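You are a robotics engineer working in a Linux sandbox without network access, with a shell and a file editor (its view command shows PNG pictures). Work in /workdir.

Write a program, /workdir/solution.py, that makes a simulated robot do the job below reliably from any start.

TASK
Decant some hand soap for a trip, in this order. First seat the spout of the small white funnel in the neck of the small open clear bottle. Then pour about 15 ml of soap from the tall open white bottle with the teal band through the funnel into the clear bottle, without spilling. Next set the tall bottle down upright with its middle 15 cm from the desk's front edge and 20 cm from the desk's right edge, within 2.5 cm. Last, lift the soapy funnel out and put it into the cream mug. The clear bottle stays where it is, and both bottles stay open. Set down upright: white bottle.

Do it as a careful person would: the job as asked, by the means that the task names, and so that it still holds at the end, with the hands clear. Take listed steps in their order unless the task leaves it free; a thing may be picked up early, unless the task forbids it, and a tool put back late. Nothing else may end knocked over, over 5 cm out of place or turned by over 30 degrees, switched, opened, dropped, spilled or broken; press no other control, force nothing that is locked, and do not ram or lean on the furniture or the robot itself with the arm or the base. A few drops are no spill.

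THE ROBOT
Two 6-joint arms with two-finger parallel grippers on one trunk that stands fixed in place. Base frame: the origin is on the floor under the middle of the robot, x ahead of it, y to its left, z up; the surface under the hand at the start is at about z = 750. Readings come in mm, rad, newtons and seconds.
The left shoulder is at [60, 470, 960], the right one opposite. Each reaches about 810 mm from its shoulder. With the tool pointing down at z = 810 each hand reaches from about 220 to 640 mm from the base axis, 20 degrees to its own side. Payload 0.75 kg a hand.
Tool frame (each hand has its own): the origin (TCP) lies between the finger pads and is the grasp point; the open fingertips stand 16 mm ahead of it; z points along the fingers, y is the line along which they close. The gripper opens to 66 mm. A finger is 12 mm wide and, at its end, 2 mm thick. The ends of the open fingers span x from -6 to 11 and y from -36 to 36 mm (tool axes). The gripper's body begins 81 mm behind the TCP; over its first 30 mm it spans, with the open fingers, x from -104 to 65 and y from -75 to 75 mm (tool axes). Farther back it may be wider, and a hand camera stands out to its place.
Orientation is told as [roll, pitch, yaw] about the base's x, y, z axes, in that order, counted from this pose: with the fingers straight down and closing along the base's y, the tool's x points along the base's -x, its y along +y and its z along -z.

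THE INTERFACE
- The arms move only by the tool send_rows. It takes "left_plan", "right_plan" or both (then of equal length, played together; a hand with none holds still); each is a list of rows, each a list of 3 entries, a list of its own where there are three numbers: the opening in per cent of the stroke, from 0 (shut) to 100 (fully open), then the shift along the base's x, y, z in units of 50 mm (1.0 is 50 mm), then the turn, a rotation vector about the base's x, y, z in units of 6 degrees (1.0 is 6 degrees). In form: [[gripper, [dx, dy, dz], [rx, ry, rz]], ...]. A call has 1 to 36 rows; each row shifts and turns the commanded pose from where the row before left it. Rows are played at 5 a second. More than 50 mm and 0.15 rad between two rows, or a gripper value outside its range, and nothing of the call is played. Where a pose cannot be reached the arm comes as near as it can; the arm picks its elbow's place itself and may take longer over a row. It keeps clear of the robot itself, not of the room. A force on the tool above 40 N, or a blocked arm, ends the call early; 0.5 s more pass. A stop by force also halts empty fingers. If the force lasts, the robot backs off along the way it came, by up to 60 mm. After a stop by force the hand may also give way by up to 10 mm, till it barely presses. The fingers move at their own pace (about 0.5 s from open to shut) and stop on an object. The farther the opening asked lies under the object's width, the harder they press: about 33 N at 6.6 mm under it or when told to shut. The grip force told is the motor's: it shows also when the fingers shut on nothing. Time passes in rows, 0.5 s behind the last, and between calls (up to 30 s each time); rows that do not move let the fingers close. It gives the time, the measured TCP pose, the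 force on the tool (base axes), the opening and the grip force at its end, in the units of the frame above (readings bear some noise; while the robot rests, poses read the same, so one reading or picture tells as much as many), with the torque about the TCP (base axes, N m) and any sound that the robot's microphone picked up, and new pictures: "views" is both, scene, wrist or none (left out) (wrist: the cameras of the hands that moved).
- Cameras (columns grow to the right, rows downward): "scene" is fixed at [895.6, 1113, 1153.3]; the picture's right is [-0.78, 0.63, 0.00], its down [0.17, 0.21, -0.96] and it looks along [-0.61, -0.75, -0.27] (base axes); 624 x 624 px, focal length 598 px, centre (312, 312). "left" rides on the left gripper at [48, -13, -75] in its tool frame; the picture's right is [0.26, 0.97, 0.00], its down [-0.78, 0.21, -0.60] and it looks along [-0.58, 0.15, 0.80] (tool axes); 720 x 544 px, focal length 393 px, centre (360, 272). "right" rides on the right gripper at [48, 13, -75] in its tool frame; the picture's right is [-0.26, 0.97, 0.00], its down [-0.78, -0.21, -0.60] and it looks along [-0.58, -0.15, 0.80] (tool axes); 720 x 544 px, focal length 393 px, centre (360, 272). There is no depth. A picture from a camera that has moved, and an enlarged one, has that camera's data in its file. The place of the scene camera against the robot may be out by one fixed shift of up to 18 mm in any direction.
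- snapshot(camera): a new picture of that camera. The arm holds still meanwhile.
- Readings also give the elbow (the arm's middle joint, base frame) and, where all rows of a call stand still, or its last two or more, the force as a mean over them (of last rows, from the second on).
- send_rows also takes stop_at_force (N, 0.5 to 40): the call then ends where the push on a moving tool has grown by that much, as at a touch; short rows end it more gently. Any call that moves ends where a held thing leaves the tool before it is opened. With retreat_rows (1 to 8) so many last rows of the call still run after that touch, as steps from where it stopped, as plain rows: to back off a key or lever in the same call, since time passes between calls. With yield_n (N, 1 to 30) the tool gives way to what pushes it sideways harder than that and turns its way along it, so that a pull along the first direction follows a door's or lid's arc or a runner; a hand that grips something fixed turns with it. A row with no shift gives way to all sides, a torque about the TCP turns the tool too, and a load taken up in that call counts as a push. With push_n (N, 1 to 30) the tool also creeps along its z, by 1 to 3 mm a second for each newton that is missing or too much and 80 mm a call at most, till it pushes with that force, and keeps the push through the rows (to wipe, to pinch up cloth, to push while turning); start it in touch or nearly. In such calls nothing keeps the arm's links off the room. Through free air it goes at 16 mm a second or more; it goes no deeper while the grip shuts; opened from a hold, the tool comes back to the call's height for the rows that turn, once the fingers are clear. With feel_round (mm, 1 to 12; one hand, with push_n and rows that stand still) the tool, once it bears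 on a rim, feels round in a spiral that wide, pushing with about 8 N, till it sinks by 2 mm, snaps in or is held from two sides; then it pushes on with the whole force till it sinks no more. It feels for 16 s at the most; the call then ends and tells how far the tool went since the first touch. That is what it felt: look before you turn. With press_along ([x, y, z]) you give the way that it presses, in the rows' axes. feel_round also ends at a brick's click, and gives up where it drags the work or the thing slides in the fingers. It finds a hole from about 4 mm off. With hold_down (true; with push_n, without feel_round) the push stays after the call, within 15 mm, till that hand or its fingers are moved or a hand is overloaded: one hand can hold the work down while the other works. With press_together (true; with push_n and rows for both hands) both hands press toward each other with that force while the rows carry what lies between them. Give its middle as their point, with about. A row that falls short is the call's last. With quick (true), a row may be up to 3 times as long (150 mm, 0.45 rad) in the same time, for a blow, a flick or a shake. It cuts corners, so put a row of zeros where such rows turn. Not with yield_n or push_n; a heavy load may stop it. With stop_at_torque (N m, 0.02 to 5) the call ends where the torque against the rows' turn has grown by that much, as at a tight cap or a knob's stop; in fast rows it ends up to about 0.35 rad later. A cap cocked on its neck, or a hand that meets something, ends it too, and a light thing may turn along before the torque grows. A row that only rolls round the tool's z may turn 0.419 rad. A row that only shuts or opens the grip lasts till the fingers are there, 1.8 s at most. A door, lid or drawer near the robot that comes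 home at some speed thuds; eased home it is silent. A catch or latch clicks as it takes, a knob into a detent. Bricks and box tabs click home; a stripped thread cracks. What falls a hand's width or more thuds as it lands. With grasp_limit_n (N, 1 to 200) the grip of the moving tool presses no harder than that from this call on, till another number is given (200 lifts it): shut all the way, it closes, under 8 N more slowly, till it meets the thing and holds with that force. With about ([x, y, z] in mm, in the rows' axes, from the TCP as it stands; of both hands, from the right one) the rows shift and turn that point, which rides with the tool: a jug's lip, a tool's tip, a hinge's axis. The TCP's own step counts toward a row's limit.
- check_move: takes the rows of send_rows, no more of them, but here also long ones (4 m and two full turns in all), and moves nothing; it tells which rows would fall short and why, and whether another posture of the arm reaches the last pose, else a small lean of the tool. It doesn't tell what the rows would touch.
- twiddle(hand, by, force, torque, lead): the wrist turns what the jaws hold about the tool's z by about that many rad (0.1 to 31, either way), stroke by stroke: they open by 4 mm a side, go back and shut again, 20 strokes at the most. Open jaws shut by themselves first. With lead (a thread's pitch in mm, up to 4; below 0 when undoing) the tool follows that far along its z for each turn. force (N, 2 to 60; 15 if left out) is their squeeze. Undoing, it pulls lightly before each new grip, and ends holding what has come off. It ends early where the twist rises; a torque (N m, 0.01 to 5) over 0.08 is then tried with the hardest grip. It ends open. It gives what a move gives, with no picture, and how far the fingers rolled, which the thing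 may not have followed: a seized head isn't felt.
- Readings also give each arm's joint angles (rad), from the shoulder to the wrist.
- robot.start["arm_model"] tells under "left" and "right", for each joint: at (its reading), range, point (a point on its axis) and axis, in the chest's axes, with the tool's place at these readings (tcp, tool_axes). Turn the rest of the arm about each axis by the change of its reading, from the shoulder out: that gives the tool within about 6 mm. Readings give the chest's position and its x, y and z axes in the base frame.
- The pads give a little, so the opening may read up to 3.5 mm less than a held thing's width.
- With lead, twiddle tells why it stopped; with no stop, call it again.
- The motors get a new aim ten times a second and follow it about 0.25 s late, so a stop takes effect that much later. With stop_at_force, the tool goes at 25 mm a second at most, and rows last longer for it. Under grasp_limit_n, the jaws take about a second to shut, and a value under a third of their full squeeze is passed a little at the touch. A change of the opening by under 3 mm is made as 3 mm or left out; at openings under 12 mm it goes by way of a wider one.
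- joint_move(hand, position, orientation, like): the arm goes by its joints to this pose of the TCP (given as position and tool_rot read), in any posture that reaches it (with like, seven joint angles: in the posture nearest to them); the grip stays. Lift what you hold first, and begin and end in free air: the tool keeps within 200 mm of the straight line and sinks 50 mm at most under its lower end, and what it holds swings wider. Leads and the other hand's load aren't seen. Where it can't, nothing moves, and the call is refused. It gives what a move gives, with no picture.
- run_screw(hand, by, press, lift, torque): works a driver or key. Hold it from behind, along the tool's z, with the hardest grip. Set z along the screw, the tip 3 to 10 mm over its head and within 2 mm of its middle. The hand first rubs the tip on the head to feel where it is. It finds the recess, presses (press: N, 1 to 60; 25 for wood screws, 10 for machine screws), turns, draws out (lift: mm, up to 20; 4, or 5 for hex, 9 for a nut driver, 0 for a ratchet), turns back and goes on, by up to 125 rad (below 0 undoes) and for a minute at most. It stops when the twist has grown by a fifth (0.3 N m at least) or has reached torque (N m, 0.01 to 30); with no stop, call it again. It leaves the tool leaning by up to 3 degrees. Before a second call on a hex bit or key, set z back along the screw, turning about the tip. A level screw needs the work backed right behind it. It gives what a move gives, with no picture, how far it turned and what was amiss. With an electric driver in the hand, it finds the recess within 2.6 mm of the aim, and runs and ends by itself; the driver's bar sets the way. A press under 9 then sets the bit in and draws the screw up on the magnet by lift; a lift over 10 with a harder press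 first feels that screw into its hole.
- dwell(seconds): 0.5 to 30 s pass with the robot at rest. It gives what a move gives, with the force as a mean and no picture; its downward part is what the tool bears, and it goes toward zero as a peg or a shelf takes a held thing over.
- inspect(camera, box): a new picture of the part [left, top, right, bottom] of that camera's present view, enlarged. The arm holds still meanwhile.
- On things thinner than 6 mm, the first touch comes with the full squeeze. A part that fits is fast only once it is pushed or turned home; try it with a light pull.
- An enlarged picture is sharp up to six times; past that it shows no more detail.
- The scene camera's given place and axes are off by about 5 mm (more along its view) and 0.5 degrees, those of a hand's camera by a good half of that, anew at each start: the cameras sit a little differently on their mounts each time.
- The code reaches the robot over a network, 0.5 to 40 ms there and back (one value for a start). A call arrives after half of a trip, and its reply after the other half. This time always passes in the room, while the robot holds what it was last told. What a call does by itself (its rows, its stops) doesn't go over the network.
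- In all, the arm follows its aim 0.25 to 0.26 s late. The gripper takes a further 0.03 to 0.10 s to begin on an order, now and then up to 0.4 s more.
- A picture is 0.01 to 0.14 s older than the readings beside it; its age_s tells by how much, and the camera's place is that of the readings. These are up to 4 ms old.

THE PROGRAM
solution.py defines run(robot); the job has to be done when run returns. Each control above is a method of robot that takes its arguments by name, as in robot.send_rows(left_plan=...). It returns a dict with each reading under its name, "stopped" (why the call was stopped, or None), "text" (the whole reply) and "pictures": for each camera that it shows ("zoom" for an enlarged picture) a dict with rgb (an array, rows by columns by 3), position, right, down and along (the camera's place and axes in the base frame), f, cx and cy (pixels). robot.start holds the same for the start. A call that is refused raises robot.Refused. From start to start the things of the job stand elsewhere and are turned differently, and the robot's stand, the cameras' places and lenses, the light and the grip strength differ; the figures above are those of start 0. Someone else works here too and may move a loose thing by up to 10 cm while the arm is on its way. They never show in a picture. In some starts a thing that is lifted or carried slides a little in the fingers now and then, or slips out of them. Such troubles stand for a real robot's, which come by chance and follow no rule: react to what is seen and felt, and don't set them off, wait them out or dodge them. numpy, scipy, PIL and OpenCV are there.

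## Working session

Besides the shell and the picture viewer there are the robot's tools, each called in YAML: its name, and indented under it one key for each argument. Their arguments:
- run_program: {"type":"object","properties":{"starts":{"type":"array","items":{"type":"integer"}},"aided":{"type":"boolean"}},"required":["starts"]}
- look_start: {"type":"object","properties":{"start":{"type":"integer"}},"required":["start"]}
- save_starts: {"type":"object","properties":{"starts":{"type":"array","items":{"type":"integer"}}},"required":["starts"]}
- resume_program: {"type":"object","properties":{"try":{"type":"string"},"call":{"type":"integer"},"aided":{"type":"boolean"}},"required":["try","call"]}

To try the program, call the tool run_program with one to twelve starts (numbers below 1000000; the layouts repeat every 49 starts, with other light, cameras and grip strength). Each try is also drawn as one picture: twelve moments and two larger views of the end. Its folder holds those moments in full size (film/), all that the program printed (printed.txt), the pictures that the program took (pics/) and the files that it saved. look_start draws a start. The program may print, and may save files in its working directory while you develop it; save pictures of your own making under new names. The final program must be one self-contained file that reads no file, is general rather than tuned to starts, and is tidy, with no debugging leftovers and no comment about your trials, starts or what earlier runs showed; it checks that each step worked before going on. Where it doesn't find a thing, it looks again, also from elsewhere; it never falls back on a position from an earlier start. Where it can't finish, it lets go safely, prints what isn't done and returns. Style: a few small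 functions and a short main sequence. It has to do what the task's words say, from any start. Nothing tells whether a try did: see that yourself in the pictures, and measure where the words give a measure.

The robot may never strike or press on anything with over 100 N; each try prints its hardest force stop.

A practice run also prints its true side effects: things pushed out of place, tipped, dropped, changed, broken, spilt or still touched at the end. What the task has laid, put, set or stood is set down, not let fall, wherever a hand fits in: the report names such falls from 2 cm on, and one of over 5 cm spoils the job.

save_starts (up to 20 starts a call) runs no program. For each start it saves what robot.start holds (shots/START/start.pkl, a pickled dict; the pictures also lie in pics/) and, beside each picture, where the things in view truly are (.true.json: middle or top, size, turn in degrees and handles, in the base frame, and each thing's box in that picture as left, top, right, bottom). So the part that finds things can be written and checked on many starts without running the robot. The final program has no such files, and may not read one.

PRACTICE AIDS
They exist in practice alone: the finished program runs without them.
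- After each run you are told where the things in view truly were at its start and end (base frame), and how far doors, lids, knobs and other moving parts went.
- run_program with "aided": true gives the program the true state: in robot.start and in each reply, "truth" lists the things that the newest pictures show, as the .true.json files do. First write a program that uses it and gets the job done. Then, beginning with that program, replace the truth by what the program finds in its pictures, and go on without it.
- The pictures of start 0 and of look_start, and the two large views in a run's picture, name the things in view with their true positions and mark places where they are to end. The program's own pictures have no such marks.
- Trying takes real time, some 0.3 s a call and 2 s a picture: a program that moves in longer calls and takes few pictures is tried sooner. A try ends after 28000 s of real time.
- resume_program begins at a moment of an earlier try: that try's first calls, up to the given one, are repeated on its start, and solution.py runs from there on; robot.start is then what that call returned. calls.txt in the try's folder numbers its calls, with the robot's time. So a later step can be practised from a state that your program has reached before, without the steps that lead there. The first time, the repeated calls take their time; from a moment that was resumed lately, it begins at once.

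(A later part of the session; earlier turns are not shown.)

```bash
cd /workdir; cat src/a_geometry.py src/b_arm.py
```

```text
"""Decant hand soap: seat the funnel, pour 15 ml, set the tall bottle down, put the funnel into the mug.

Lengths are in mm, poses are 4 x 4 matrices in the base frame. All places come from the hand cameras.
"""
import itertools
from collections import namedtuple
from contextlib import suppress

import cv2
import numpy as np
from scipy.ndimage import (gaussian_filter, gaussian_filter1d, map_coordinates, maximum_filter1d, minimum_filter1d,
                           uniform_filter1d)
from scipy.optimize import least_squares, lsq_linear
from scipy.spatial.transform import Rotation

DESK = 750.0
STAND_FRONT, STAND_TOP = 177.0, 832.0  # the plate that the arms stand on
X, Y, UP = np.eye(3)
DOWN = np.diag([-1.0, 1.0, -1.0])


class Trouble(Exception):
    """A step did not work."""


# ---------------------------------------------------------------- geometry

def length(v):
    return np.linalg.norm(v, axis=-1)


def unit(v):
    return v / length(v)[..., None]


def spin(axis, angle=1.0):
    """Rotation matrices about an axis, for one angle or an array of them."""
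    vectors = np.asarray(angle, float)[..., None] * axis
    return Rotation.from_rotvec(vectors.reshape(-1, 3)).as_matrix().reshape(vectors.shape + (3,))


def turn_between(a, b):
    return Rotation.from_matrix(b[:3, :3] @ a[:3, :3].T).as_rotvec()


def pose(position=(0, 0, 0), axes=np.eye(3)):
    out = np.zeros(np.broadcast_shapes(np.shape(position)[:-1], np.shape(axes)[:-2]) + (4, 4))
    out[..., :3, :3], out[..., :3, 3], out[..., 3, 3] = axes, position, 1
    return out


def carry(frame, points):
    """Points of a frame, told in the frame's parent."""
    return np.asarray(points, float) @ np.swapaxes(frame[..., :3, :3], -1, -2) + (
        frame[..., None, :3, 3] if np.ndim(points) > 1 else frame[..., :3, 3])


def raised(frame, height):
    return pose(np.multiply.outer(height, UP)) @ frame


def backed(frame, distance):
    return frame @ pose(np.multiply.outer(distance, -UP))


def rolled(frame, degrees):
    return frame @ pose(axes=spin(-UP, np.radians(degrees)))


def heading(yaw):
    return spin(UP, np.radians(yaw))[..., 0]


def bearing(v):
    return np.degrees(np.arctan2(v[..., 1], v[..., 0]))


def yaw_of(frame):
    """The heading of a tool pose: where it leans to, or, pointing down, the side away from its camera."""
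    return bearing(frame[:3, 2] - frame[:3, 0])


def tool(yaw, lean):
    """Tool axes leaning from straight down toward a heading (degrees), with the camera underneath."""
    return spin(UP, np.radians(yaw)) @ spin(-Y, np.radians(lean)) @ DOWN


def tilt_of(frame):
    return np.degrees(np.arctan2(length(frame[..., :2, 2]), frame[..., 2, 2]))


def levelled(frame, position):
    """A frame put upright at a position by the least turn."""
    return pose(position, spin(unit(np.cross(frame[:3, 2], UP) + 1e-12), np.radians(tilt_of(frame))) @ frame[:3, :3])


def between(a, b, steps):
    share = np.arange(1, steps + 1) / steps
    return pose(a[:3, 3] + np.outer(share, b[:3, 3] - a[:3, 3]), spin(turn_between(a, b), share) @ a[:3, :3])


def combinations(*choices):
    return [np.array(column, float) for column in zip(*itertools.product(*choices))]


# ---------------------------------------------------------------- arms

JOINTS = [0, 1, 3, 4, 5, 6]  # the six joints that move, among the seven that are read
UPPER_ARM, FOREARM, HAND = np.array([59.5, 0.0, 300.0]), 300.0, 199.7
PLAY = np.array([1.5, 21.0, 6.0, 1.0, 1.5, 1.0]) / 1000  # how far an aim must lead each joint to overcome friction
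LOOSE = PLAY > 0.003  # the joints that creep on after a move
OPEN = 66.0
FINGER_BALLS = np.array([(4, 2, 10, 7), (3, 5, -6, 11), (1, 10, -26, 18), (0, 16, -54, 27)], float)
BODY_BALLS = np.array([(0, 50, -95, 30), (0, -50, -95, 30), (0, 0, -100, 38), (50, 0, -85, 24), (-82, 0, -118, 32),
                       (-45, 0, -140, 28), (0, 0, -150, 42), (0, 0, -200, 42)], float)


def both_fingers(parts, opening):
    """Rows (x, y from the inner face, z, ...) of one finger, for both fingers in the tool frame."""
    one = parts + np.eye(parts.shape[1])[1] * opening / 2
    return np.vstack([one, one * (1 - 2 * np.eye(parts.shape[1])[1])])


class Arm:
    """Kinematics and motion of one arm. Angles and poses are the real ones: the readings plus the joints' offsets."""

    def __init__(self, robot, hand):
        self.robot, self.hand, self.other = robot, hand, None
        self.side = 1 if hand == 'left' else -1
        model = robot.start['arm_model'][hand]
        self.shoulder = np.add(model['point'][1], robot.start['chest position'])
        self.limits = np.array(model['range'])[JOINTS]
        self.signs = np.array([-self.side, 1, 1, -self.side, 1, -self.side])
        self.offset, self.shift = np.zeros(6), np.zeros(3)  # how far the joints and the shoulder are off their readings
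        self.holds, self.held = None, None  # what is in the fingers, and its pose in the tool frame
        self.grip, self.width = 100.0, 0.0  # the opening asked for (per cent), and that at which the fingers took hold
        self.claim = ()  # postures to come, which the other arm has to leave free
        self.read(robot.start)
        self.mount = self.told_mount = np.linalg.inv(self.pose) @ picture_pose(robot.start['pictures'][hand])
        self.aim, self.arrived, self.slack = self.q, self.q, np.zeros(6)

    def links(self, q):
        """Elbow, wrist and the tool's pose for joint angles."""
        a = np.moveaxis(q * self.signs, -1, 0)
        upper = spin(UP, a[0]) @ spin(Y, a[1])
        fore = upper @ spin(Y, a[2])
        axes = fore @ spin(UP, a[3]) @ spin(Y, a[4]) @ spin(UP, a[5])
        elbow = self.shoulder + upper @ UPPER_ARM
        wrist = elbow + FOREARM * fore[..., 2]
        return elbow, wrist, pose(wrist + HAND * axes[..., 2], axes)

    def joints(self, frame):
        """Joint angles for tool poses, with the wrist always bent the same way. Out of reach, the arm is stretched."""
        x, y, z = np.moveaxis(frame[..., :3, 3] - HAND * frame[..., :3, 2] - self.shoulder, -1, 0)
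        upper, crook = length(UPPER_ARM), np.arctan2(UPPER_ARM[0], UPPER_ARM[2])
        fold = np.arccos(np.clip((x * x + y * y + z * z - upper ** 2 - FOREARM ** 2) / (2 * upper * FOREARM), -1, 1))
        base = np.arctan2(y, x)
        lift = np.arctan2(np.hypot(x, y), z) - np.arctan2(FOREARM * np.sin(fold), upper + FOREARM * np.cos(fold))
        m = spin(-Y, lift + fold) @ spin(-UP, base) @ frame[..., :3, :3]
        roll, bend = np.arctan2(m[..., 1, 2], m[..., 0, 2]), np.arccos(np.clip(m[..., 2, 2], -1, 1))
        twist = np.arctan2(m[..., 2, 1], -m[..., 2, 0])
        return np.stack([base, lift - crook, fold + crook, roll, bend, twist], -1) * self.signs

    def ease(self, q):
        """How far (rad) postures are from joint limits, a stretched elbow, a straight wrist and self-contact."""
        q = q - self.offset
        limit = np.minimum(q - self.limits[:, 0], self.limits[:, 1] - q).min(-1) - 0.06
        others = (q[..., 2] - 0.72, q[..., 4] - 0.22, 1.45 + q[..., 4] * np.cos(q[..., 5]))
        return np.min([limit, *others], 0)

    def balls(self, q, loaded=True):
        """Balls (x, y, z, radius) that cover the fingers, the hand, the forearm and what is held."""
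        elbow, wrist, frame = self.links(q)
        hand = np.vstack([both_fingers(FINGER_BALLS, self.opening), BODY_BALLS])
        if self.holds and loaded:
            hand = np.vstack([hand, *(np.r_[carry(self.held, z * UP), r] for r, z in self.holds.balls)])
        fore = wrist[..., None, :] + (elbow - wrist)[..., None, :] * np.array([[0.2], [0.45], [0.7], [1.0]])
        centres = np.concatenate([carry(frame, hand[:, :3]), fore], -2)
        radii = np.broadcast_to(np.r_[hand[:, 3], [40] * 4], centres.shape[:-1])
        return np.concatenate([centres, radii[..., None]], -1)

    def read(self, reply):
        self.opening = reply[self.hand + '_opening']
        axes = Rotation.from_euler('xyz', reply[self.hand + '_tool_rot']).as_matrix() @ DOWN
        self.locate(pose(reply[self.hand + '_position'], axes))

    def locate(self, told):
        self.q = self.joints(pose(self.shift) @ told) + self.offset
        self.pose = self.links(self.q)[2]

    def play(self, aims, rest=0, **options):
        """Send joint aims as rows."""
        rows, frames = [], self.links(np.array([self.aim, *aims]) - self.offset)[2]
        for a, b in zip(frames, frames[1:]):
            shift, turn = b[:3, 3] - a[:3, 3], turn_between(a, b)
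            n = int(max(length(shift) / 49, length(turn) / 0.148)) + 1
            rows += [[self.grip, (shift / 50 / n).tolist(), (np.degrees(turn) / 6 / n).tolist()]] * n
        rows += [[self.grip, [0, 0, 0], [0, 0, 0]]] * rest
        for i in range(0, len(rows), 36):
            reply = self.robot.send_rows(**{self.hand + '_plan': rows[i:i + 36]}, **options)
            self.read(reply)
            self.other.read(reply)
            slipped = self.holds and self.opening < self.width - 6
            if reply['stopped'] or slipped:
                self.aim, self.arrived, self.slack = self.q, self.q, np.zeros(6)
                self.holds = None if slipped else self.holds
                raise Trouble(reply['stopped'] or 'what was held slipped out')
        self.aim = aims[-1] if len(aims) else self.aim

    def follow(self, path, rest=0):
        """Go through joint postures, leading each joint by its play. At rest, the joints creep and use some up."""
        self.slack = np.clip(self.slack - (self.q - self.arrived) * LOOSE, -PLAY, PLAY)
        sag, aims = np.clip(self.aim - self.q - self.slack, -0.1, 0.1), []
        for q, step in zip(path, np.diff([self.q, *path], axis=0)):
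            self.slack = np.clip(self.slack + PLAY * step / 0.0006, -PLAY, PLAY)
            aims.append(q + sag + self.slack)
        self.play(aims, rest)
        self.arrived = self.q
        if np.abs(self.q - path[-1]).max() > 0.25:
            raise Trouble(f'the {self.hand} arm is held up')

    def settle(self):
        """Take the lead off the joints, so that they creep no more."""
        lead, self.slack = self.slack, np.zeros(6)
        self.play([self.aim - lead], 3)
        self.arrived = self.q

    def trace(self, frames, rest=0):
        """Go through tool poses, one per row."""
        path = self.joints(frames)
        if self.ease(path).min() < -0.15 or np.abs(np.diff([self.q, *path], axis=0)).max() > 0.6:
            raise Trouble(f'the {self.hand} arm cannot follow its path')
        self.follow(path, rest)

    def move(self, goal, step=25.0, within=None):
        """Go straight to a pose at so many mm a row, then correct till it is within so many mm."""
        span = max(length(goal[:3, 3] - self.pose[:3, 3]), 300 * length(turn_between(self.pose, goal)))
        self.trace(between(self.pose, goal, int(span / step) + 1))
        for _ in range(6 if within else 0):
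            if max(length(goal[:3, 3] - self.pose[:3, 3]), 70 * length(turn_between(self.pose, goal))) < within:
                break
            self.trace(goal[None])

    def nudge(self, point, shift):
        """Shift a point of the tool a little: by the wrist, with the shoulder going one way and the elbow still."""
        frames = self.links(self.q + np.eye(6) / 1000)[2] @ np.linalg.inv(self.pose)
        slopes = np.c_[carry(frames, point) - point, Rotation.from_matrix(frames[:, :3, :3]).as_rotvec()].T * 1000
        weight, up = np.array([1, 1, 0.2, 10, 10, 10]), float(shift[2] > 0)
        bounds = [-1, -up, 0, -1, -1, -1], [1, 1 - up, 1e-9, 1, 1, 1]
        step = lsq_linear(slopes * weight[:, None], np.r_[shift, 0, 0, 0] * weight, bounds).x
        self.follow(self.q + np.outer([0.5, 1], step), 1)

    def dip(self, point, depth):
        """Lower a point of the tool a little by the shoulder alone, so that nothing goes sideways if it is stopped."""
        self.follow(self.q + np.outer([0.5, 1], np.eye(6)[1] * depth / length((point - self.shoulder)[:2])), 1)

    def glide(self, way):
        """Go through a few joint postures, straight in joint space."""
        self.follow(np.vstack([np.linspace(a, b, int((np.abs(b - a) * [14, 14, 12, 8, 9, 8]).max()) + 2)[1:]
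                               for a, b in zip(way, way[1:])]))

    def set_opening(self, mm, squeeze=200):
        self.grip = float(np.clip(mm / OPEN * 100, 0, 100))
        self.play([], 1, grasp_limit_n=squeeze)
        self.play([], 3)

    def calibrate(self, offset, shift, mount):
        self.offset, self.shift, self.shoulder, self.mount = offset, shift, self.shoulder + shift, mount
        self.q, self.aim, self.arrived = self.q + offset, self.aim + offset, self.arrived + offset
        self.pose = self.links(self.q)[2]
```

```bash
cd /workdir; cat src/c_vision.py
```

```text
# ---------------------------------------------------------------- seeing

# A round thing that stands on its origin. profile and rims: (radius, height), and for a thread its pitch;
# bulk: cylinders (radius, height, x) and balls: (radius, height) that cover it; walls: how far inside edges show.
Shape = namedtuple('Shape', 'name profile rims bulk balls walls', defaults=((), (0,)))
FUNNEL = Shape('funnel', profile=((4.8, 0), (5.4, 25.3), (25.5, 51.5), (25.5, 58)), rims=((25.5, 58), (24.7, 58)),
               bulk=((26, 58, 0),), balls=((6, 6), (26, 52)))
CLEAR = Shape('clear bottle', profile=((12.8, 0.5), (14.55, 3), (14.55, 55.3), (9, 66.2), (9, 78)),
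              rims=tuple((9.3, z, 2.65) for z in (70.55, 71.45, 73.2, 74.1)), bulk=((15, 78, 0),), walls=(0, 0.55))
TALL = Shape('tall bottle', profile=((33, 0), (35, 3), (35, 129), (34.2, 134), (32.3, 138.5), (14, 164.8), (14, 180)),
             rims=((14, 180), (13, 180)), bulk=((35, 150, 0), (14, 180, 0)),
             balls=((40, 28), (38, 62), (38, 95), (37, 128), (15, 170)))
MUG = Shape('mug', profile=((36, 0), (39, 4), (39, 95)), rims=((39, 95), (35, 95)),
            bulk=((39, 95, 0), (10, 86, 50), (12, 84, 66)))
HANDLE = [(46, 0, 81), (52, 0, 81), (58, 0, 79), (65, 0, 74), (70, 0, 66), (72, 0, 56), (69, 0, 44), (62, 0, 31),
          (52, 0, 21)]


class View:
    """A picture of a hand camera; free marks the part that the fingers do not hide."""

    def __init__(self, picture, arm):
        self.arm, self.q, self.opening = arm, arm.q - arm.offset, arm.opening
        self.f, self.centre = picture['f'], np.array([picture['cx'], picture['cy']]) - 0.5
        self.light = cv2.GaussianBlur(picture['rgb'].astype(np.float32), (0, 0), 0.7)
        self.place()

    def place(self, shift=(0, 0, 0)):
        """Take the camera's pose from the arm's present calibration."""
        self.tool = pose(shift) @ self.arm.links(self.q + self.arm.offset)[2]
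        self.camera = self.tool @ self.arm.mount
        self.eye, self.free = self.camera[:3, 3], np.ones(self.light.shape[:2], np.float32)
        for finger in both_fingers(finger_edges([-1, 75]).reshape(-1, 3), self.opening).reshape(2, -1, 3):
            self.hide(carry(self.tool, finger))

    def hide(self, points):
        """Mark what lies behind a convex body as hidden."""
        if np.min((points - self.eye) @ self.camera[:3, 2]) > 2:
            cv2.fillConvexPoly(self.free, cv2.convexHull(self.project(points).astype(np.int32)), 0.0)

    def project(self, points):
        seen = (points - self.eye) @ self.camera[:3, :3]
        return self.centre + self.f * seen[..., :2] / np.maximum(seen[..., 2:], 1.0)

    def rays(self, pixels):
        """Directions to pixels, in the camera's frame."""
        return unit(np.c_[(pixels - self.centre) / self.f, np.ones(len(pixels))])


def finger_edges(back):
    """The four long edges of a finger so far behind its tip, with y counted from the tip's inner face."""
    tip = np.array([(9.0, 1.1, 16), (9.0, 0, 16), (-0.9, 0, 16), (-0.9, 1.1, 16)])
    return tip + np.multiply.outer(back, [(0.2, 0.44, -1), (0.2, 0.09, -1), (-0.34, 0.09, -1), (-0.34, 0.44, -1)])


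def sample(image, pixels):
    """Values of an image at any array of pixels; zero outside."""
    flat = np.resize(pixels.astype(np.float32), (pixels.size // 2000 + 1, 1000, 2))
    values = cv2.remap(image, flat, None, cv2.INTER_LINEAR).reshape((-1,) + image.shape[2:])
    return values[:pixels.size // 2].reshape(pixels.shape[:-1] + image.shape[2:])


def skin(shape, place):
    """Points all round a shape."""
    return carry(place, np.vstack([(r + 1) * heading(np.arange(0, 360, 15)) + z * UP for r, z in shape.profile]))


def picture_pose(picture):
    axes = np.transpose([picture['right'], picture['down'], picture['along']])
    return pose(picture['position'], Rotation.from_matrix(axes).as_matrix())


def outline(shape, eye, step):
    """Points and tangents of the edges of a shape that show from an eye, in the shape's frame."""
    def circle(r, z, pitch=0):
        turn = np.linspace(0, 1, max(12, int(2 * np.pi * r / step)), endpoint=False)
        return r * heading(360 * turn) + np.outer(z + pitch * turn, UP), heading(360 * turn + 90)
    above = eye[2] > shape.profile[-1][1]
    parts = [circle(r, z) for r, z in shape.profile[:-1 if above else None]]
    for (r0, z0), (r1, z1) in zip(shape.profile, shape.profile[1:]):
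        cosine = (r0 + (r0 - r1) / (z1 - z0) * (z0 - eye[2])) / (length(eye[:2]) + 1e-6)
        for side in (-1, 1) if abs(cosine) < 1 else ():
            out = heading(bearing(eye) + side * np.degrees(np.arccos(cosine)))
            edge = (r1 - r0) * out + (z1 - z0) * UP
            n = int(length(edge) / step) + 1
            parts.append((r0 * out + z0 * UP + np.outer((np.arange(n) + 0.5) / n, edge), np.tile(unit(edge), (n, 1))))
    points, tangents = map(np.vstack, zip(*parts))
    reach = np.geomspace(0.6, 200, 30)
    line = points[:, None] + unit(eye - points)[:, None] * np.r_[-reach, reach][:, None]
    radii, heights = np.transpose(shape.profile)
    shows = np.all(length(line[..., :2]) > np.interp(line[..., 2], heights, radii, left=0, right=0) - 0.15, 1)
    faces = [((points - wall * unit(points * [1, 1, 0]))[shows], tangents[shows]) for wall in shape.walls]
    return map(np.vstack, zip(*faces, *(circle(*rim) for rim in shape.rims if above)))


def edge_scan(view, shape, place, reach):
    """Edge strength along the normals of an outline in half pixels, and how the outline moves with the place."""
    height = shape.profile[-1][1]
    scale = view.f / length(view.eye - carry(place, UP * height / 2))
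    local, tangents = outline(shape, carry(np.linalg.inv(place), view.eye), max(height / 60, 3 / scale))
    pixels = view.project(carry(place, local))
    along = unit(view.project(carry(place, local + 0.1 * tangents)) - pixels + 1e-9)
    normal = along[:, ::-1] * [1, -1]
    moved = view.project(carry(place, local + np.eye(3)[:, None] / 10))
    shift = 20 * np.sum((moved - pixels) * normal, -1).T
    tilt = np.cross(local - height * UP, shift)[:, :2]
    half = int(reach * scale) + 8
    scan = pixels[:, None] + normal[:, None] * np.arange(-half, half + 0.1, 0.5)[:, None]
    light = np.mean([sample(view.light, scan + along[:, None] * s) for s in range(-2, 3)], 0)
    slope = np.sqrt(np.mean(np.gradient(light, 0.5, axis=1) ** 2, -1))
    seen = minimum_filter1d(sample(view.free, scan), 9) > 0.99
    edge = slope ** 2 / (slope ** 2 + 4) * (slope / (maximum_filter1d(slope, 7) + 1e-6)) ** 2
    parts = np.where(seen, edge - 0.7 * uniform_filter1d(edge, 25), 0.1), slope * seen, np.c_[shift, tilt]
    return [part[seen.mean(1) > 0.3] for part in parts]


def best_step(scans, sigma, share, done):
    """The change of place that lays the outlines on most edges, by a shrinking random search."""
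    rng, moves = np.random.default_rng(0), np.vstack([scan[2] for scan in scans])
    tries = rng.normal(size=(2500, 5)) * sigma * share
    for blur in np.geomspace(max(share * np.sqrt(np.mean((moves * sigma) ** 2) / 20), 1.5), 1.0, 6):
        score = -0.5 * np.sum(((tries + done) / sigma) ** 2, 1) / blur
        for edge, _, move in scans:
            columns = np.clip(tries @ move.T + edge.shape[1] / 2, 0, edge.shape[1] - 1).astype(int)
            score += gaussian_filter1d(edge, blur)[np.arange(len(edge)), columns].sum(1)
        elite = tries[np.argsort(-score)[:60]]
        cover = np.linalg.inv(moves.T @ moves / len(moves) / blur ** 2 + np.diag(4 / (share * sigma) ** 2))
        tries = np.vstack([elite, np.repeat(elite, 25, 0) + rng.normal(size=(1500, 5)) @ np.linalg.cholesky(cover).T])
    return elite[0]


def last_step(scans, sigma, done):
    """The change of place that brings the outlines nearest to the edges beside them, by least squares."""
    slope = np.vstack([s[:, s.shape[1] // 2 - 4:s.shape[1] // 2 + 5] for _, s, _ in scans])
    moves, peak = np.vstack([scan[2] for scan in scans]), 1 + np.argmax(slope[:, 1:-1], 1)
    a, b, c = (slope[np.arange(len(peak)), peak + i] for i in (-1, 0, 1))
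    miss = peak - 4 + np.clip((c - a) / (2 * (2 * b - a - c) + 1e-6), -0.5, 0.5)
    trust, step = (b >= np.maximum(a, c)) * (a * c > 0) * b ** 2 / (b ** 2 + 4) / 4, np.zeros(5)
    for _ in range(3):
        weighted = moves.T * trust / (1 + ((miss - moves @ step) / 1.5) ** 2)
        step = np.linalg.solve(weighted @ moves + np.diag(sigma ** -2), weighted @ miss - done / sigma ** 2)
    return step


def fit(views, shape, place, spread, lean=0.02):
    """The place of a shape near a guess (spread in mm, lean in rad), and how well its edges show there (0 to 1)."""
    sigma, done = np.r_[np.broadcast_to(spread, 3), lean, lean] + 1e-6, np.zeros(5)
    top = pose(UP * shape.profile[-1][1])
    for share in (1.0, 0.6, 0.25, 0, 0):
        scans = [edge_scan(view, shape, place, 2.5 * share * sigma[:3].max()) for view in views]
        if sum(len(scan[0]) for scan in scans) < 10:
            return place, 0.0
        step = best_step(scans, sigma, share, done) if share else last_step(scans, sigma, done)
        done, place = done + step, place @ top @ pose(step[:3], spin(np.r_[step[3:], 0])) @ np.linalg.inv(top)
    seen = np.concatenate([slope[:, 16] > 0 for _, slope, _ in scans])
    edges = np.concatenate([edge[:, 15:18].max(1) for edge, _, _ in scans])
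    return place, edges[seen].sum() / max(seen.sum(), 70)


def edge_directions(view, blur):
    """Edge strength with its direction as a doubled angle, so that edges add up whichever side is the bright one."""
    slope = (cv2.Sobel(view.light, cv2.CV_32F, 1, 0) + 1j * cv2.Sobel(view.light, cv2.CV_32F, 0, 1)) / 8
    square = np.mean(slope ** 2, -1) * cv2.erode(view.free, np.ones((7, 7)))
    square /= gaussian_filter(np.abs(square), 2.5) + 1.5
    return gaussian_filter(square, blur) - 0.6 * gaussian_filter(square, 3 * blur)


def agreement(view, shape, places, grid):
    """For many places at once: how well the outline of a shape lies along edges, and how much of it is in view."""
    middle = UP * shape.profile[-1][1] / 2
    eyes = np.einsum('nji,nj->ni', places[:, :3, :3], view.eye - places[:, :3, 3]) - middle
    facing = places @ pose(axes=spin(UP, np.radians(bearing(eyes))))
    kinds = np.rint(12 * np.arccos(unit(eyes)[:, 2])) + 100 * np.rint(3 * np.log(length(eyes)))
    shown = sample(view.free, view.project(carry(places, middle))) > 0
    field = edge_directions(view, max(1.2, 0.45 * grid * view.f / np.median(length(eyes))))
    field, result = np.dstack([field.real, field.imag, view.free]).astype(np.float32), np.zeros((2, len(places)))
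    for kind in np.unique(kinds[shown]):
        which = np.flatnonzero(shown & (kinds == kind))
        eye = np.mean([length(eyes[which, :2]), 0 * which, eyes[which, 2]], 1) + middle
        points, tangents = outline(shape, eye, middle[2] / 5)
        pixels = view.project(carry(facing[which], points))
        way = (unit(view.project(carry(facing[which], points + 0.1 * tangents)) - pixels + 1e-9) @ [1, 1j]) ** 2
        real, imaginary, free = np.moveaxis(sample(field, pixels), -1, 0)
        edges = -real * way.real - imaginary * way.imag
        straight = np.abs(np.mean(edges * way, -1)) * (shape is FUNNEL)  # seen edge-on, its rim fits any straight edge
        result[:, which] = edges.mean(-1) - straight, free.mean(-1)
    return result


def search(views, shape, places, grid=4, count=1):
    """The best of many places for a shape over all views, far from each other, each with how well it shows there."""
    total, weight = sum(agreement(view, shape, places, grid) for view in views)
    score, middles = total / (weight + 0.3 * np.sqrt(len(views))), carry(places, UP * shape.profile[-1][1] / 2)
    for _ in range(count):
        best = np.argmax(score)
        yield places[best], score[best]
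        score[length(middles - middles[best]) < 40] = 0


def best_of(found):
    return max(found, key=lambda pair: pair[1])


def locate(views, shape, guess, spread, lean):
    """Fit a shape near a guess; if its edges show poorly there, search farther round."""
    near, steps = fit(views, shape, guess, spread, lean), np.linspace(-1, 1, 21) * (2 * spread + 10)
    if near[1] > 0.42:
        return near
    far = search(views, shape, pose(np.transpose(combinations(steps, steps, steps))) @ guess, steps[11])
    return best_of([near, fit(views, shape, next(far)[0], 3, 2 * lean), fit(views, shape, guess, 2 * spread, 3 * lean)])


def turn_to_handle(views, place):
    """Turn the mug's place so that its x axis points along the handle, which shows as two edges side by side."""
    turned, score = place @ pose(axes=spin(UP, np.radians(np.arange(0, 360, 3)))), 0
    for view in views:
        line, field = view.project(carry(turned, HANDLE)), edge_directions(view, 1.5)
        across = unit(np.gradient(line, axis=1) + 1e-9)[..., ::-1] * [1, -1]
        scale = view.f / length(view.eye - carry(place, 60 * UP))
        sides = line + np.multiply.outer([(5, -5), (7.5, -7.5)], across * scale)
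        edges = np.real((sample(field.real, sides) - 1j * sample(field.imag, sides)) * (across @ [1, 1j]) ** 2)
        score += edges.max(0).sum((0, 2))
    return turned[np.argmax(gaussian_filter1d(score, 1, mode='wrap'))]


def desk_edge(views, axis, across, along):
    """Where the bright top of the desk begins, going along the x or y axis (0 or 1), and how sharply (0 to 1)."""
    grid = np.multiply.outer(across, (X, Y)[axis])[:, None] + np.multiply.outer(along, (Y, X)[axis]) + DESK * UP
    steps, weight = 0, 0.3
    for view in views:
        free = cv2.erode(sample(view.free, view.project(grid)), np.ones((5, 5)))
        light = gaussian_filter(np.log(sample(view.light.min(-1), view.project(grid)) + 10), 1)
        steps, weight = steps + free * np.tanh(6 * np.gradient(light, axis=0)), weight + free
    score = gaussian_filter1d(np.mean(steps / weight, 1), 1)
    return across[np.argmax(score)], score.max()


# ---------------------------------------------------------------- calibration

def camera_shift(views):
    """How far a camera sits off its nominal mount, from the outline of the dark fingers in front of it."""
    bright = np.max([view.light.max(-1) / np.percentile(view.light.max(-1), 90) for view in views], 0)
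    dark, view = (bright < 0.45).astype(np.uint8), views[0]
    depth = cv2.distanceTransform(dark, cv2.DIST_L2, 5) - cv2.distanceTransform(1 - dark, cv2.DIST_L2, 5)
    edges, tip = finger_edges(np.linspace(2, 30, 10)), finger_edges(0)
    points = both_fingers(np.vstack([edges[:, 0], edges[:, 2], np.linspace(tip[1], tip[2], 10)[1:-1]]), view.opening)

    def misfit(shift):
        pixels = view.project(carry(view.tool, points - shift))
        return np.r_[map_coordinates(depth, pixels.T[::-1], order=1, mode='nearest'), shift / 3]
    starts = np.transpose(combinations(*[np.arange(-9, 10, 3)] * 3))
    return least_squares(misfit, min(starts, key=lambda shift: np.abs(misfit(shift)).sum()), loss='soft_l1').x


def matches(views):
    """Features that two views share: the numbers of the views and the rays to them in each camera's frame."""
    sift, features, rows = cv2.SIFT_create(1500, contrastThreshold=0.02), [], []
    for view in views:
        grey = cv2.normalize(view.light.mean(-1), None, 0, 255, cv2.NORM_MINMAX, cv2.CV_8U)
        points, words = sift.detectAndCompute(grey, cv2.erode(view.free, np.ones((25, 25))).astype(np.uint8))
        features.append((view.rays(np.reshape([p.pt for p in points], (-1, 2)) - 0.25), words))
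    for (i, (a, words)), (j, (b, others)) in itertools.combinations(enumerate(features), 2):
        if min(len(a), len(b)) > 10:
            pairs = cv2.BFMatcher().knnMatch(words, others, k=2)
            distinct = [best for best, second in pairs if best.distance < 0.7 * second.distance]
            rows += [(i, j, a[match.queryIdx], b[match.trainIdx]) for match in distinct[:80]]
    if len(rows) < 100:
        raise Trouble('the cameras show too little')
    return map(np.array, zip(*rows))


def calibrate(arms, views):
    """Find the errors of the arms and their cameras with which all views agree and the desk has its known height."""
    first, second, a, b = matches(views)
    mounts = {arm: pose(camera_shift([view for view in views if view.arm is arm])) @ arm.mount for arm in arms}
    # Usual errors of the joints, the shoulder and the camera. Those of the wrist come with others that make up for
    # them, so that they turn the fingertips but hardly shift them.
    usual = np.diag([0.004, 0.004, 0.004, 0.045, 0.028, 0.04, 1.5, 2, 3, 0.004, 0.004, 0.004])
    usual[3, 0], usual[4, 6] = -0.0144, 5.3

    def settings(x):
        errors = x.reshape(2, 12) @ usual
        return {arm: (e[:6], e[6:9], mounts[arm] @ pose(axes=spin(e[9:]))) for arm, e in zip(arms, errors)}

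    def camera(view, offset, shift, mount):
        return pose(shift) @ view.arm.links(view.q + offset)[2] @ mount

    def misfit(x):
        chosen = settings(x)
        cameras = np.array([camera(view, *chosen[view.arm]) for view in views])
        u, v = (np.einsum('nij,nj->ni', cameras[k, :3, :3], rays) for k, rays in ((first, a), (second, b)))
        base, across = cameras[second, :3, 3] - cameras[first, :3, 3], np.cross(u, v)
        apart = np.sum(base * across, 1) / np.hypot(length(np.cross(base, u)), length(np.cross(base, v)))
        height = cameras[first, 2, 3] + u[:, 2] * np.sum(np.cross(base, v) * across, 1) / length(across) ** 2
        return np.r_[apart * views[0].f, (height - DESK) * length(across)]
    x = np.zeros(24)
    for tolerance in np.geomspace(40, 2, 20):
        miss = misfit(x)
        weight = 0.5 / tolerance / (1 + (miss / tolerance) ** 2)
        slopes = np.array([(misfit(x + e / 1000) - miss) * 1000 * weight for e in np.eye(len(x))])
        x -= np.linalg.solve(slopes @ slopes.T + np.eye(len(x)), slopes @ (miss * weight) + x)
    for arm, setting in settings(x).items():
        arm.calibrate(*setting)
    for view in views:
        view.place()
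```

```bash
cd /workdir; cat src/d_room.py src/f_main.py
```

```text
# ---------------------------------------------------------------- the room

# Tool poses (x, y, z, yaw, lean) of the left arm that overlook the desk; it waits in the last. The right mirrors them.
SURVEY = [(300, 90, 1050, -35, -12), (380, 120, 1060, -110, 0), (410, 280, 1070, -70, 8), (330, 270, 1080, 25, -18),
          (400, 430, 1080, -115, -10), (250, 400, 1090, -35, 0)]
BESIDE_STAND = (300, 620, 1080, 112, 0)
YAWS = np.arange(-180.0, 180, 10)
LYING = np.radians(69)  # the tilt of the funnel when it lies on its side
BAND, NECK = 55.0, 171.5  # the heights at which the funnel and the tall bottle are gripped
FIRST_TILT, LAST_TILT = 65, 112  # between these, the tall bottle starts to pour
MOUTH, SEATED = 78.0, 52.0  # the clear bottle's height, and that of the spout's tip when the funnel sits in it


class Room:
    """The arms and the known places of the things; plans ways between them and looks at them."""

    def __init__(self, robot):
        self.robot, self.places, self.origins, self.corner = robot, {}, {}, None
        self.poured, self.tilt, self.stowed = 0.0, FIRST_TILT, False
        self.left, self.right = self.arms = Arm(robot, 'left'), Arm(robot, 'right')
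        self.right.other, self.left.other = self.arms

    def holder(self, shape):
        return next((arm for arm in self.arms if arm.holds is shape), None)

    def clearance(self, arm, balls, skip=()):
        """Least gap between balls and the desk, the stand, the things, the other arm and the desk's crowded back."""
        other = arm.other
        centres, (x, _, z, radius) = balls[..., :3], np.moveaxis(balls, -1, 0)
        back = self.places[CLEAR][0, 3] if CLEAR in self.places else -np.inf
        gaps = [z - DESK, np.maximum(x - STAND_FRONT, z - STAND_TOP), np.maximum(back + 70 - x, z - DESK - 105),
                np.maximum(back + 150 - x, z - DESK - 210)]
        for shape, place in self.places.items():
            if shape not in skip:
                local = carry(np.linalg.inv(place), centres)
                gaps += [np.hypot(np.maximum(length(local[..., :2] - [out, 0]) - r, 0),
                                  np.maximum(np.abs(local[..., 2] - h / 2) - h / 2, 0)) for r, h, out in shape.bulk]
        if other not in skip:
            taken = np.vstack([other.balls(q) for q in (other.q, *other.claim)])
            gaps += [length(centres - ball[:3]) - ball[3] - 10 for ball in taken]
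        return (np.min(gaps, 0) - radius).min(-1)

    def margin(self, arm, paths, skip=()):
        """How much room paths of tool poses (..., steps, 4, 4) leave, to things and to the arm's limits."""
        q = arm.joints(paths)
        steady = np.minimum(27 * q[..., 2] - 7, 75 * q[..., 4] - 5)  # a straight elbow or wrist moves coarsely
        comfort = np.minimum(20 + 100 * arm.ease(q), steady)
        room = np.minimum(self.clearance(arm, arm.balls(q, arm.holds not in skip), skip), comfort).min(-1)
        return np.where(np.all(np.abs(np.diff(q, axis=-2)) < 0.8, (-1, -2)), room, -99)

    def travel(self, arm, goal, skip=()):
        """Go to a tool pose by the shortest of many ways that leaves room."""
        end = arm.joints(goal)
        if arm.ease(end) < -0.15:
            raise Trouble(f'the {arm.hand} arm does not reach')
        rng = np.random.default_rng(0)
        detours = rng.normal(size=(160, 2, 6)) * [0.3, 0.25, 0.3, 0, 0, 0] + [0, -0.4, 0.15, 0, 0, 0]
        detours *= np.linspace(0, 1.3, 160)[:, None, None]
        vias = arm.q + rng.uniform([0, 0.7], [0.3, 1], (160, 2))[..., None] * (end - arm.q) + detours
        vias = vias[(arm.ease(vias).min(1) > 0) | (np.arange(160) == 0)]
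        ways = np.stack(np.broadcast_arrays(arm.q, vias[:, 0], vias[:, 1], end), 1)
        q = np.linspace(ways[:, :-1], ways[:, 1:], 14, axis=2)
        gaps, spans = self.clearance(arm, arm.balls(q), skip), length(np.diff(ways, axis=1)[..., :3])
        best = np.argmin(np.sum(spans * (1 + np.mean(np.maximum(35 - gaps, 0) ** 2, -1) / 10), 1))
        if gaps[best].min() < min(gaps[best, 0, 0], gaps[best, -1, -1], 10) - 5:
            raise Trouble(f'the {arm.hand} arm has no free way')
        arm.glide(ways[best])

    def ferry(self, arm, goal, skip=()):
        """Go to a tool pose in straight lines, across at the lowest height that leaves room."""
        for lift in range(0, 161, 20):
            way = [arm.pose, raised(arm.pose, lift), raised(goal, lift), goal]
            gap = min(self.margin(arm, np.array(way[::3])[:, None], skip).min() - 3, 12)
            if self.margin(arm, np.vstack([between(a, b, 10) for a, b in zip(way, way[1:])]), skip) > gap:
                for frame in way[1:] if lift else [goal]:
                    arm.move(frame, 14)
                return
        raise Trouble(f'the {arm.hand} arm has no free way')

    def park(self, arm, shift=0, post=SURVEY[-1]):
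        x, y, z, yaw, lean = post
        self.travel(arm, pose([x + shift, y * arm.side, z], tool((yaw + shift / 2) * arm.side, lean)))

    def viewpoint(self, arm, target, distance, elevation, cost=lambda yaw: 0, spare=()):
        """Take a camera to a free sight of a point, out of the way of tool poses that the other arm will take."""
        rises, spans = elevation + np.array([-13, -5, 0, 6, 14]), distance * 1.2 ** np.arange(6)
        yaw, rise, span, off = combinations(YAWS, rises, spans, (19, 34))
        axes = tool(yaw, 90 - rise - off)
        sight = np.einsum('nij,nj->ni', axes @ arm.mount[:3, :3], spin(X, np.radians(36.5 - off))[..., 2])
        frames = pose(target - span[:, None] * sight - axes @ arm.mount[:3, 3], axes)
        line = target - sight[:, None] * np.linspace(50, span - 30, 20, axis=1)[..., None]
        arm.other.claim = [arm.other.joints(frame) for frame in spare]
        free = self.clearance(arm, np.concatenate([line, np.zeros_like(line[..., :1])], -1), [CLEAR, FUNNEL])
        room, arm.other.claim = self.margin(arm, frames[:, None]), ()
        worth = np.minimum(np.minimum(room, free + 5), 30) - 60 * (free < 3)
        worth -= (rise - elevation) ** 2 / 10 + 25 * span / distance + cost(yaw)
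        possible = (room > 8) & (free > -12)
        best = np.argmax(np.where(possible, worth, -np.inf))
        if not possible[best]:
            raise Trouble(f'the {arm.hand} camera has no place to look from')
        note('viewpoint', arm.hand, yaw[best], rise[best], span[best], off[best], room[best], free[best])
        self.travel(arm, frames[best])
        arm.settle()
        return yaw[best]

    def look(self, arm, points=None, spread=0):
        """A new picture of a hand camera, enlarged round some points if given."""
        if points is None:
            reply = self.robot.snapshot(camera=arm.hand)
        else:
            whole = View(self.robot.start['pictures'][arm.hand], arm)
            pixels, size = whole.project(points), np.array(whole.free.shape[::-1])
            border = 10 + 2 * spread * whole.f / length(points - whole.eye).min()
            box = np.r_[np.clip(pixels.min(0) - border, 0, size - 100), np.clip(pixels.max(0) + border, 100, size)]
            reply = self.robot.inspect(camera=arm.hand, box=box.astype(int).tolist())
        picture = reply['pictures'][arm.hand if points is None else 'zoom']
        arm.locate(picture_pose(picture) @ np.linalg.inv(arm.told_mount))
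        return View(picture, arm)

    def place_of(self, shape):
        holder = self.holder(shape)
        return holder.pose @ holder.held if holder else self.places[shape]

    def see(self, arm, shape, spread, lean=0.01, least=0.3):
        """Correct the place of a thing, held or not, with an arm's camera."""
        guess, holder = self.place_of(shape), self.holder(shape)
        view, top = self.look(arm, skin(shape, guess), spread), carry(guess, UP * shape.profile[-1][1])
        for *centre, radius in holder.balls(holder.q, False) if holder is arm.other else ():
            if length(centre - view.eye) < length(top - view.eye) - 15:
                view.hide(centre + radius * heading(np.arange(0, 360, 30)) @ view.camera[:3, :3].T)
        place, score = locate([view], shape, guess, spread, lean)
        note('see', arm.hand, shape.name, place, score)
        if score < least:
            raise Trouble(f'the {shape.name} is not where it was')
        if holder:
            holder.held = np.linalg.inv(holder.pose) @ place
        else:
            self.places[shape] = place
        return place


def resting_places(room, shape):
    """Batches of poses in which a thing may be: standing or seated first, then lying or upside down."""
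    x, y = combinations(range(180, 660, 4), range(-380, 540, 4))
    standing = pose(np.c_[x, y, np.full_like(x, DESK)])
    may_sit = shape is FUNNEL and CLEAR in room.places
    yield np.concatenate([standing, raised(standing, SEATED)]) if may_sit else standing
    if shape is FUNNEL:
        x, y, yaw = combinations(range(180, 660, 6), range(-380, 540, 6), range(0, 360, 15))
        spots = np.c_[x, y, np.full_like(x, DESK)]
        lying = pose(spots + 24 * UP, spin(UP, np.radians(yaw)) @ spin(Y, LYING)) @ pose(-54 * UP)
        yield np.concatenate([lying, pose(spots[yaw == 0] + 58 * UP, DOWN)])


def confirm(room, shape, place):
    """Whether a thing is at a place, by an enlarged look from above."""
    arm = min((arm for arm in room.arms if not arm.holds), key=lambda arm: length(arm.shoulder - place[:3, 3]))
    room.places[shape], middle, found = place, UP * shape.profile[-1][1] / 2, False
    with suppress(Trouble):
        room.viewpoint(arm, carry(place, middle), 330, 55)
        seen = room.see(arm, shape, 6, 0.01 if tilt_of(place) < 1 else 0.1, least=0.36)
        found = length(carry(seen, middle) - carry(place, middle)) < 18
    room.park(arm)
    if not found:
        del room.places[shape]
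    return found


def find(room, views, shape):
    """Search views for a thing and keep its place; look again at doubtful ones."""
    funnel = room.places.get(FUNNEL)
    if shape is CLEAR and funnel is not None and funnel[2, 3] > DESK + 30 and tilt_of(funnel) < 14:
        room.places[CLEAR] = pose(np.r_[funnel[:2, 3], DESK])  # a funnel in the air sits in the clear bottle
        return True
    found = []
    for places in resting_places(room, shape):
        found = sorted([*found, *search(views, shape, places, count=3)], key=lambda pair: -pair[1])
        note('search', shape.name, *found[0], found[1][1])
        if found[0][1] > 0.28:
            room.places[shape] = found[0][0]
            return True
    if shape is FUNNEL and room.poured and look_into_mug(room):
        return False
    return any(confirm(room, shape, place) for place, score in found[:4] if score > 0.08)


def find_corner(room, views, shift):
    """Find the desk's front right corner. The robot's stand may hide the front edge, so that is taken beside it."""
    room.park(room.left, shift, BESIDE_STAND)
    front, sharp = desk_edge([room.look(room.left)], 0, np.arange(60, 340, 2.0), np.arange(660, 860, 2.0))
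    room.park(room.left)
    right, sharp_too = desk_edge(views, 1, np.arange(-600, -200, 2.0), front + np.arange(60, 240, 2.0))
    note('corner', front, right, sharp, sharp_too)
    if min(sharp, sharp_too) > 0.3:
        room.corner = np.array([front, right, DESK])


def overlook(room, shift):
    """Views of the desk from all posts of the free hands."""
    for arm in room.arms[::-1]:
        room.park(arm)
    for arm, post in itertools.product([arm for arm in room.arms if not arm.holds], SURVEY):
        room.park(arm, shift, post)
        yield room.look(arm)


def survey(room):
    """Look over the desk, from further places till all things are found. The first time, calibrate the arms."""
    views, missing = [], [shape for shape in (TALL, MUG, FUNNEL, CLEAR) if not room.holder(shape)]
    for shift in (0, 40, -35):
        views += overlook(room, shift)
        if not room.left.offset.any():
            calibrate(room.arms, views)
            note('calibration', *[np.r_[np.degrees(arm.offset), arm.shift] for arm in room.arms])
        if room.corner is None:
            find_corner(room, views, shift)
        while missing and find(room, views, missing[0]):
            shape = missing.pop(0)
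            for view in views if shape in (TALL, MUG) else ():
                view.hide(skin(shape, room.places[shape]))
            if shape is MUG:
                room.places[MUG] = turn_to_handle(views, room.places[MUG])
        if room.corner is not None and (room.stowed or not missing):
            return
    raise Trouble('cannot find the ' + (missing[0].name if missing else "desk's corner"))


def look_into_mug(room):
    """Whether the funnel is in the mug: the floor of an empty mug shows no sharp marks."""
    room.park(room.right)
    room.viewpoint(room.left, carry(room.places[MUG], 60 * UP), 200, 82, lambda yaw: abs(yaw + 90) / 30)
    mug = room.see(room.left, MUG, 5)
    view = room.look(room.left, skin(MUG, mug))
    floor = np.multiply.outer(np.sqrt(np.linspace(0, 1, 60)), 24 * heading(np.arange(0, 360, 2))) + 8 * UP
    light = np.log(view.light.mean(-1) + 5)
    marks = sample(np.abs(gaussian_filter(light, 2) - gaussian_filter(light, 6)), view.project(carry(mug, floor)))
    note('mug floor', np.percentile(marks, 99))
    room.stowed = np.percentile(marks, 99) > 0.12
    return room.stowed


# ---------------------------------------------------------------- the job

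def get_clear(room, stuck):
    """Stand a held tall bottle back, and a held funnel too if the job is stuck. Lift the hands off the things."""
    for arm in room.arms:
        if arm.holds is TALL or (arm.holds and stuck):
            stand(room, arm, room.origins[arm.holds])
        if not arm.holds:
            arm.set_opening(OPEN)
        if arm.pose[2, 3] < DESK + 220:
            with suppress(Trouble):
                arm.move(raised(arm.pose, 50), 10)


def persist(room, step):
    """Do a step; after trouble, start it again from a new look. Tell whether it got done."""
    troubles = []
    while len(troubles) < 8:
        try:
            if troubles or not room.places:
                get_clear(room, len(troubles) > 1 and troubles[-1] == troubles[-2])
                survey(room)
            step(room)
            note('DONE', step.__name__)
            return True
        except (Trouble, ValueError, room.robot.Refused) as trouble:
            troubles.append(f'{step.__name__}: {trouble}')
            print(troubles[-1])
            note('TROUBLE', step.__name__, trouble)
    return False


def withdraw(room):
    """Put down what the hands still hold and take them away."""
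    for arm in room.arms:
        with suppress(Trouble, ValueError, room.robot.Refused):
            if arm.holds:
                stand(room, arm, room.origins[arm.holds])
            room.park(arm)


def run(robot):
    room, steps = Room(robot), [seat_funnel, pour, set_down, stow_funnel]
    while steps and persist(room, steps[0]):
        steps.pop(0)
    withdraw(room)
    print('not done: ' + ', '.join(step.__name__ for step in steps) if steps else f'done, {room.poured:.0f} ml poured')
```

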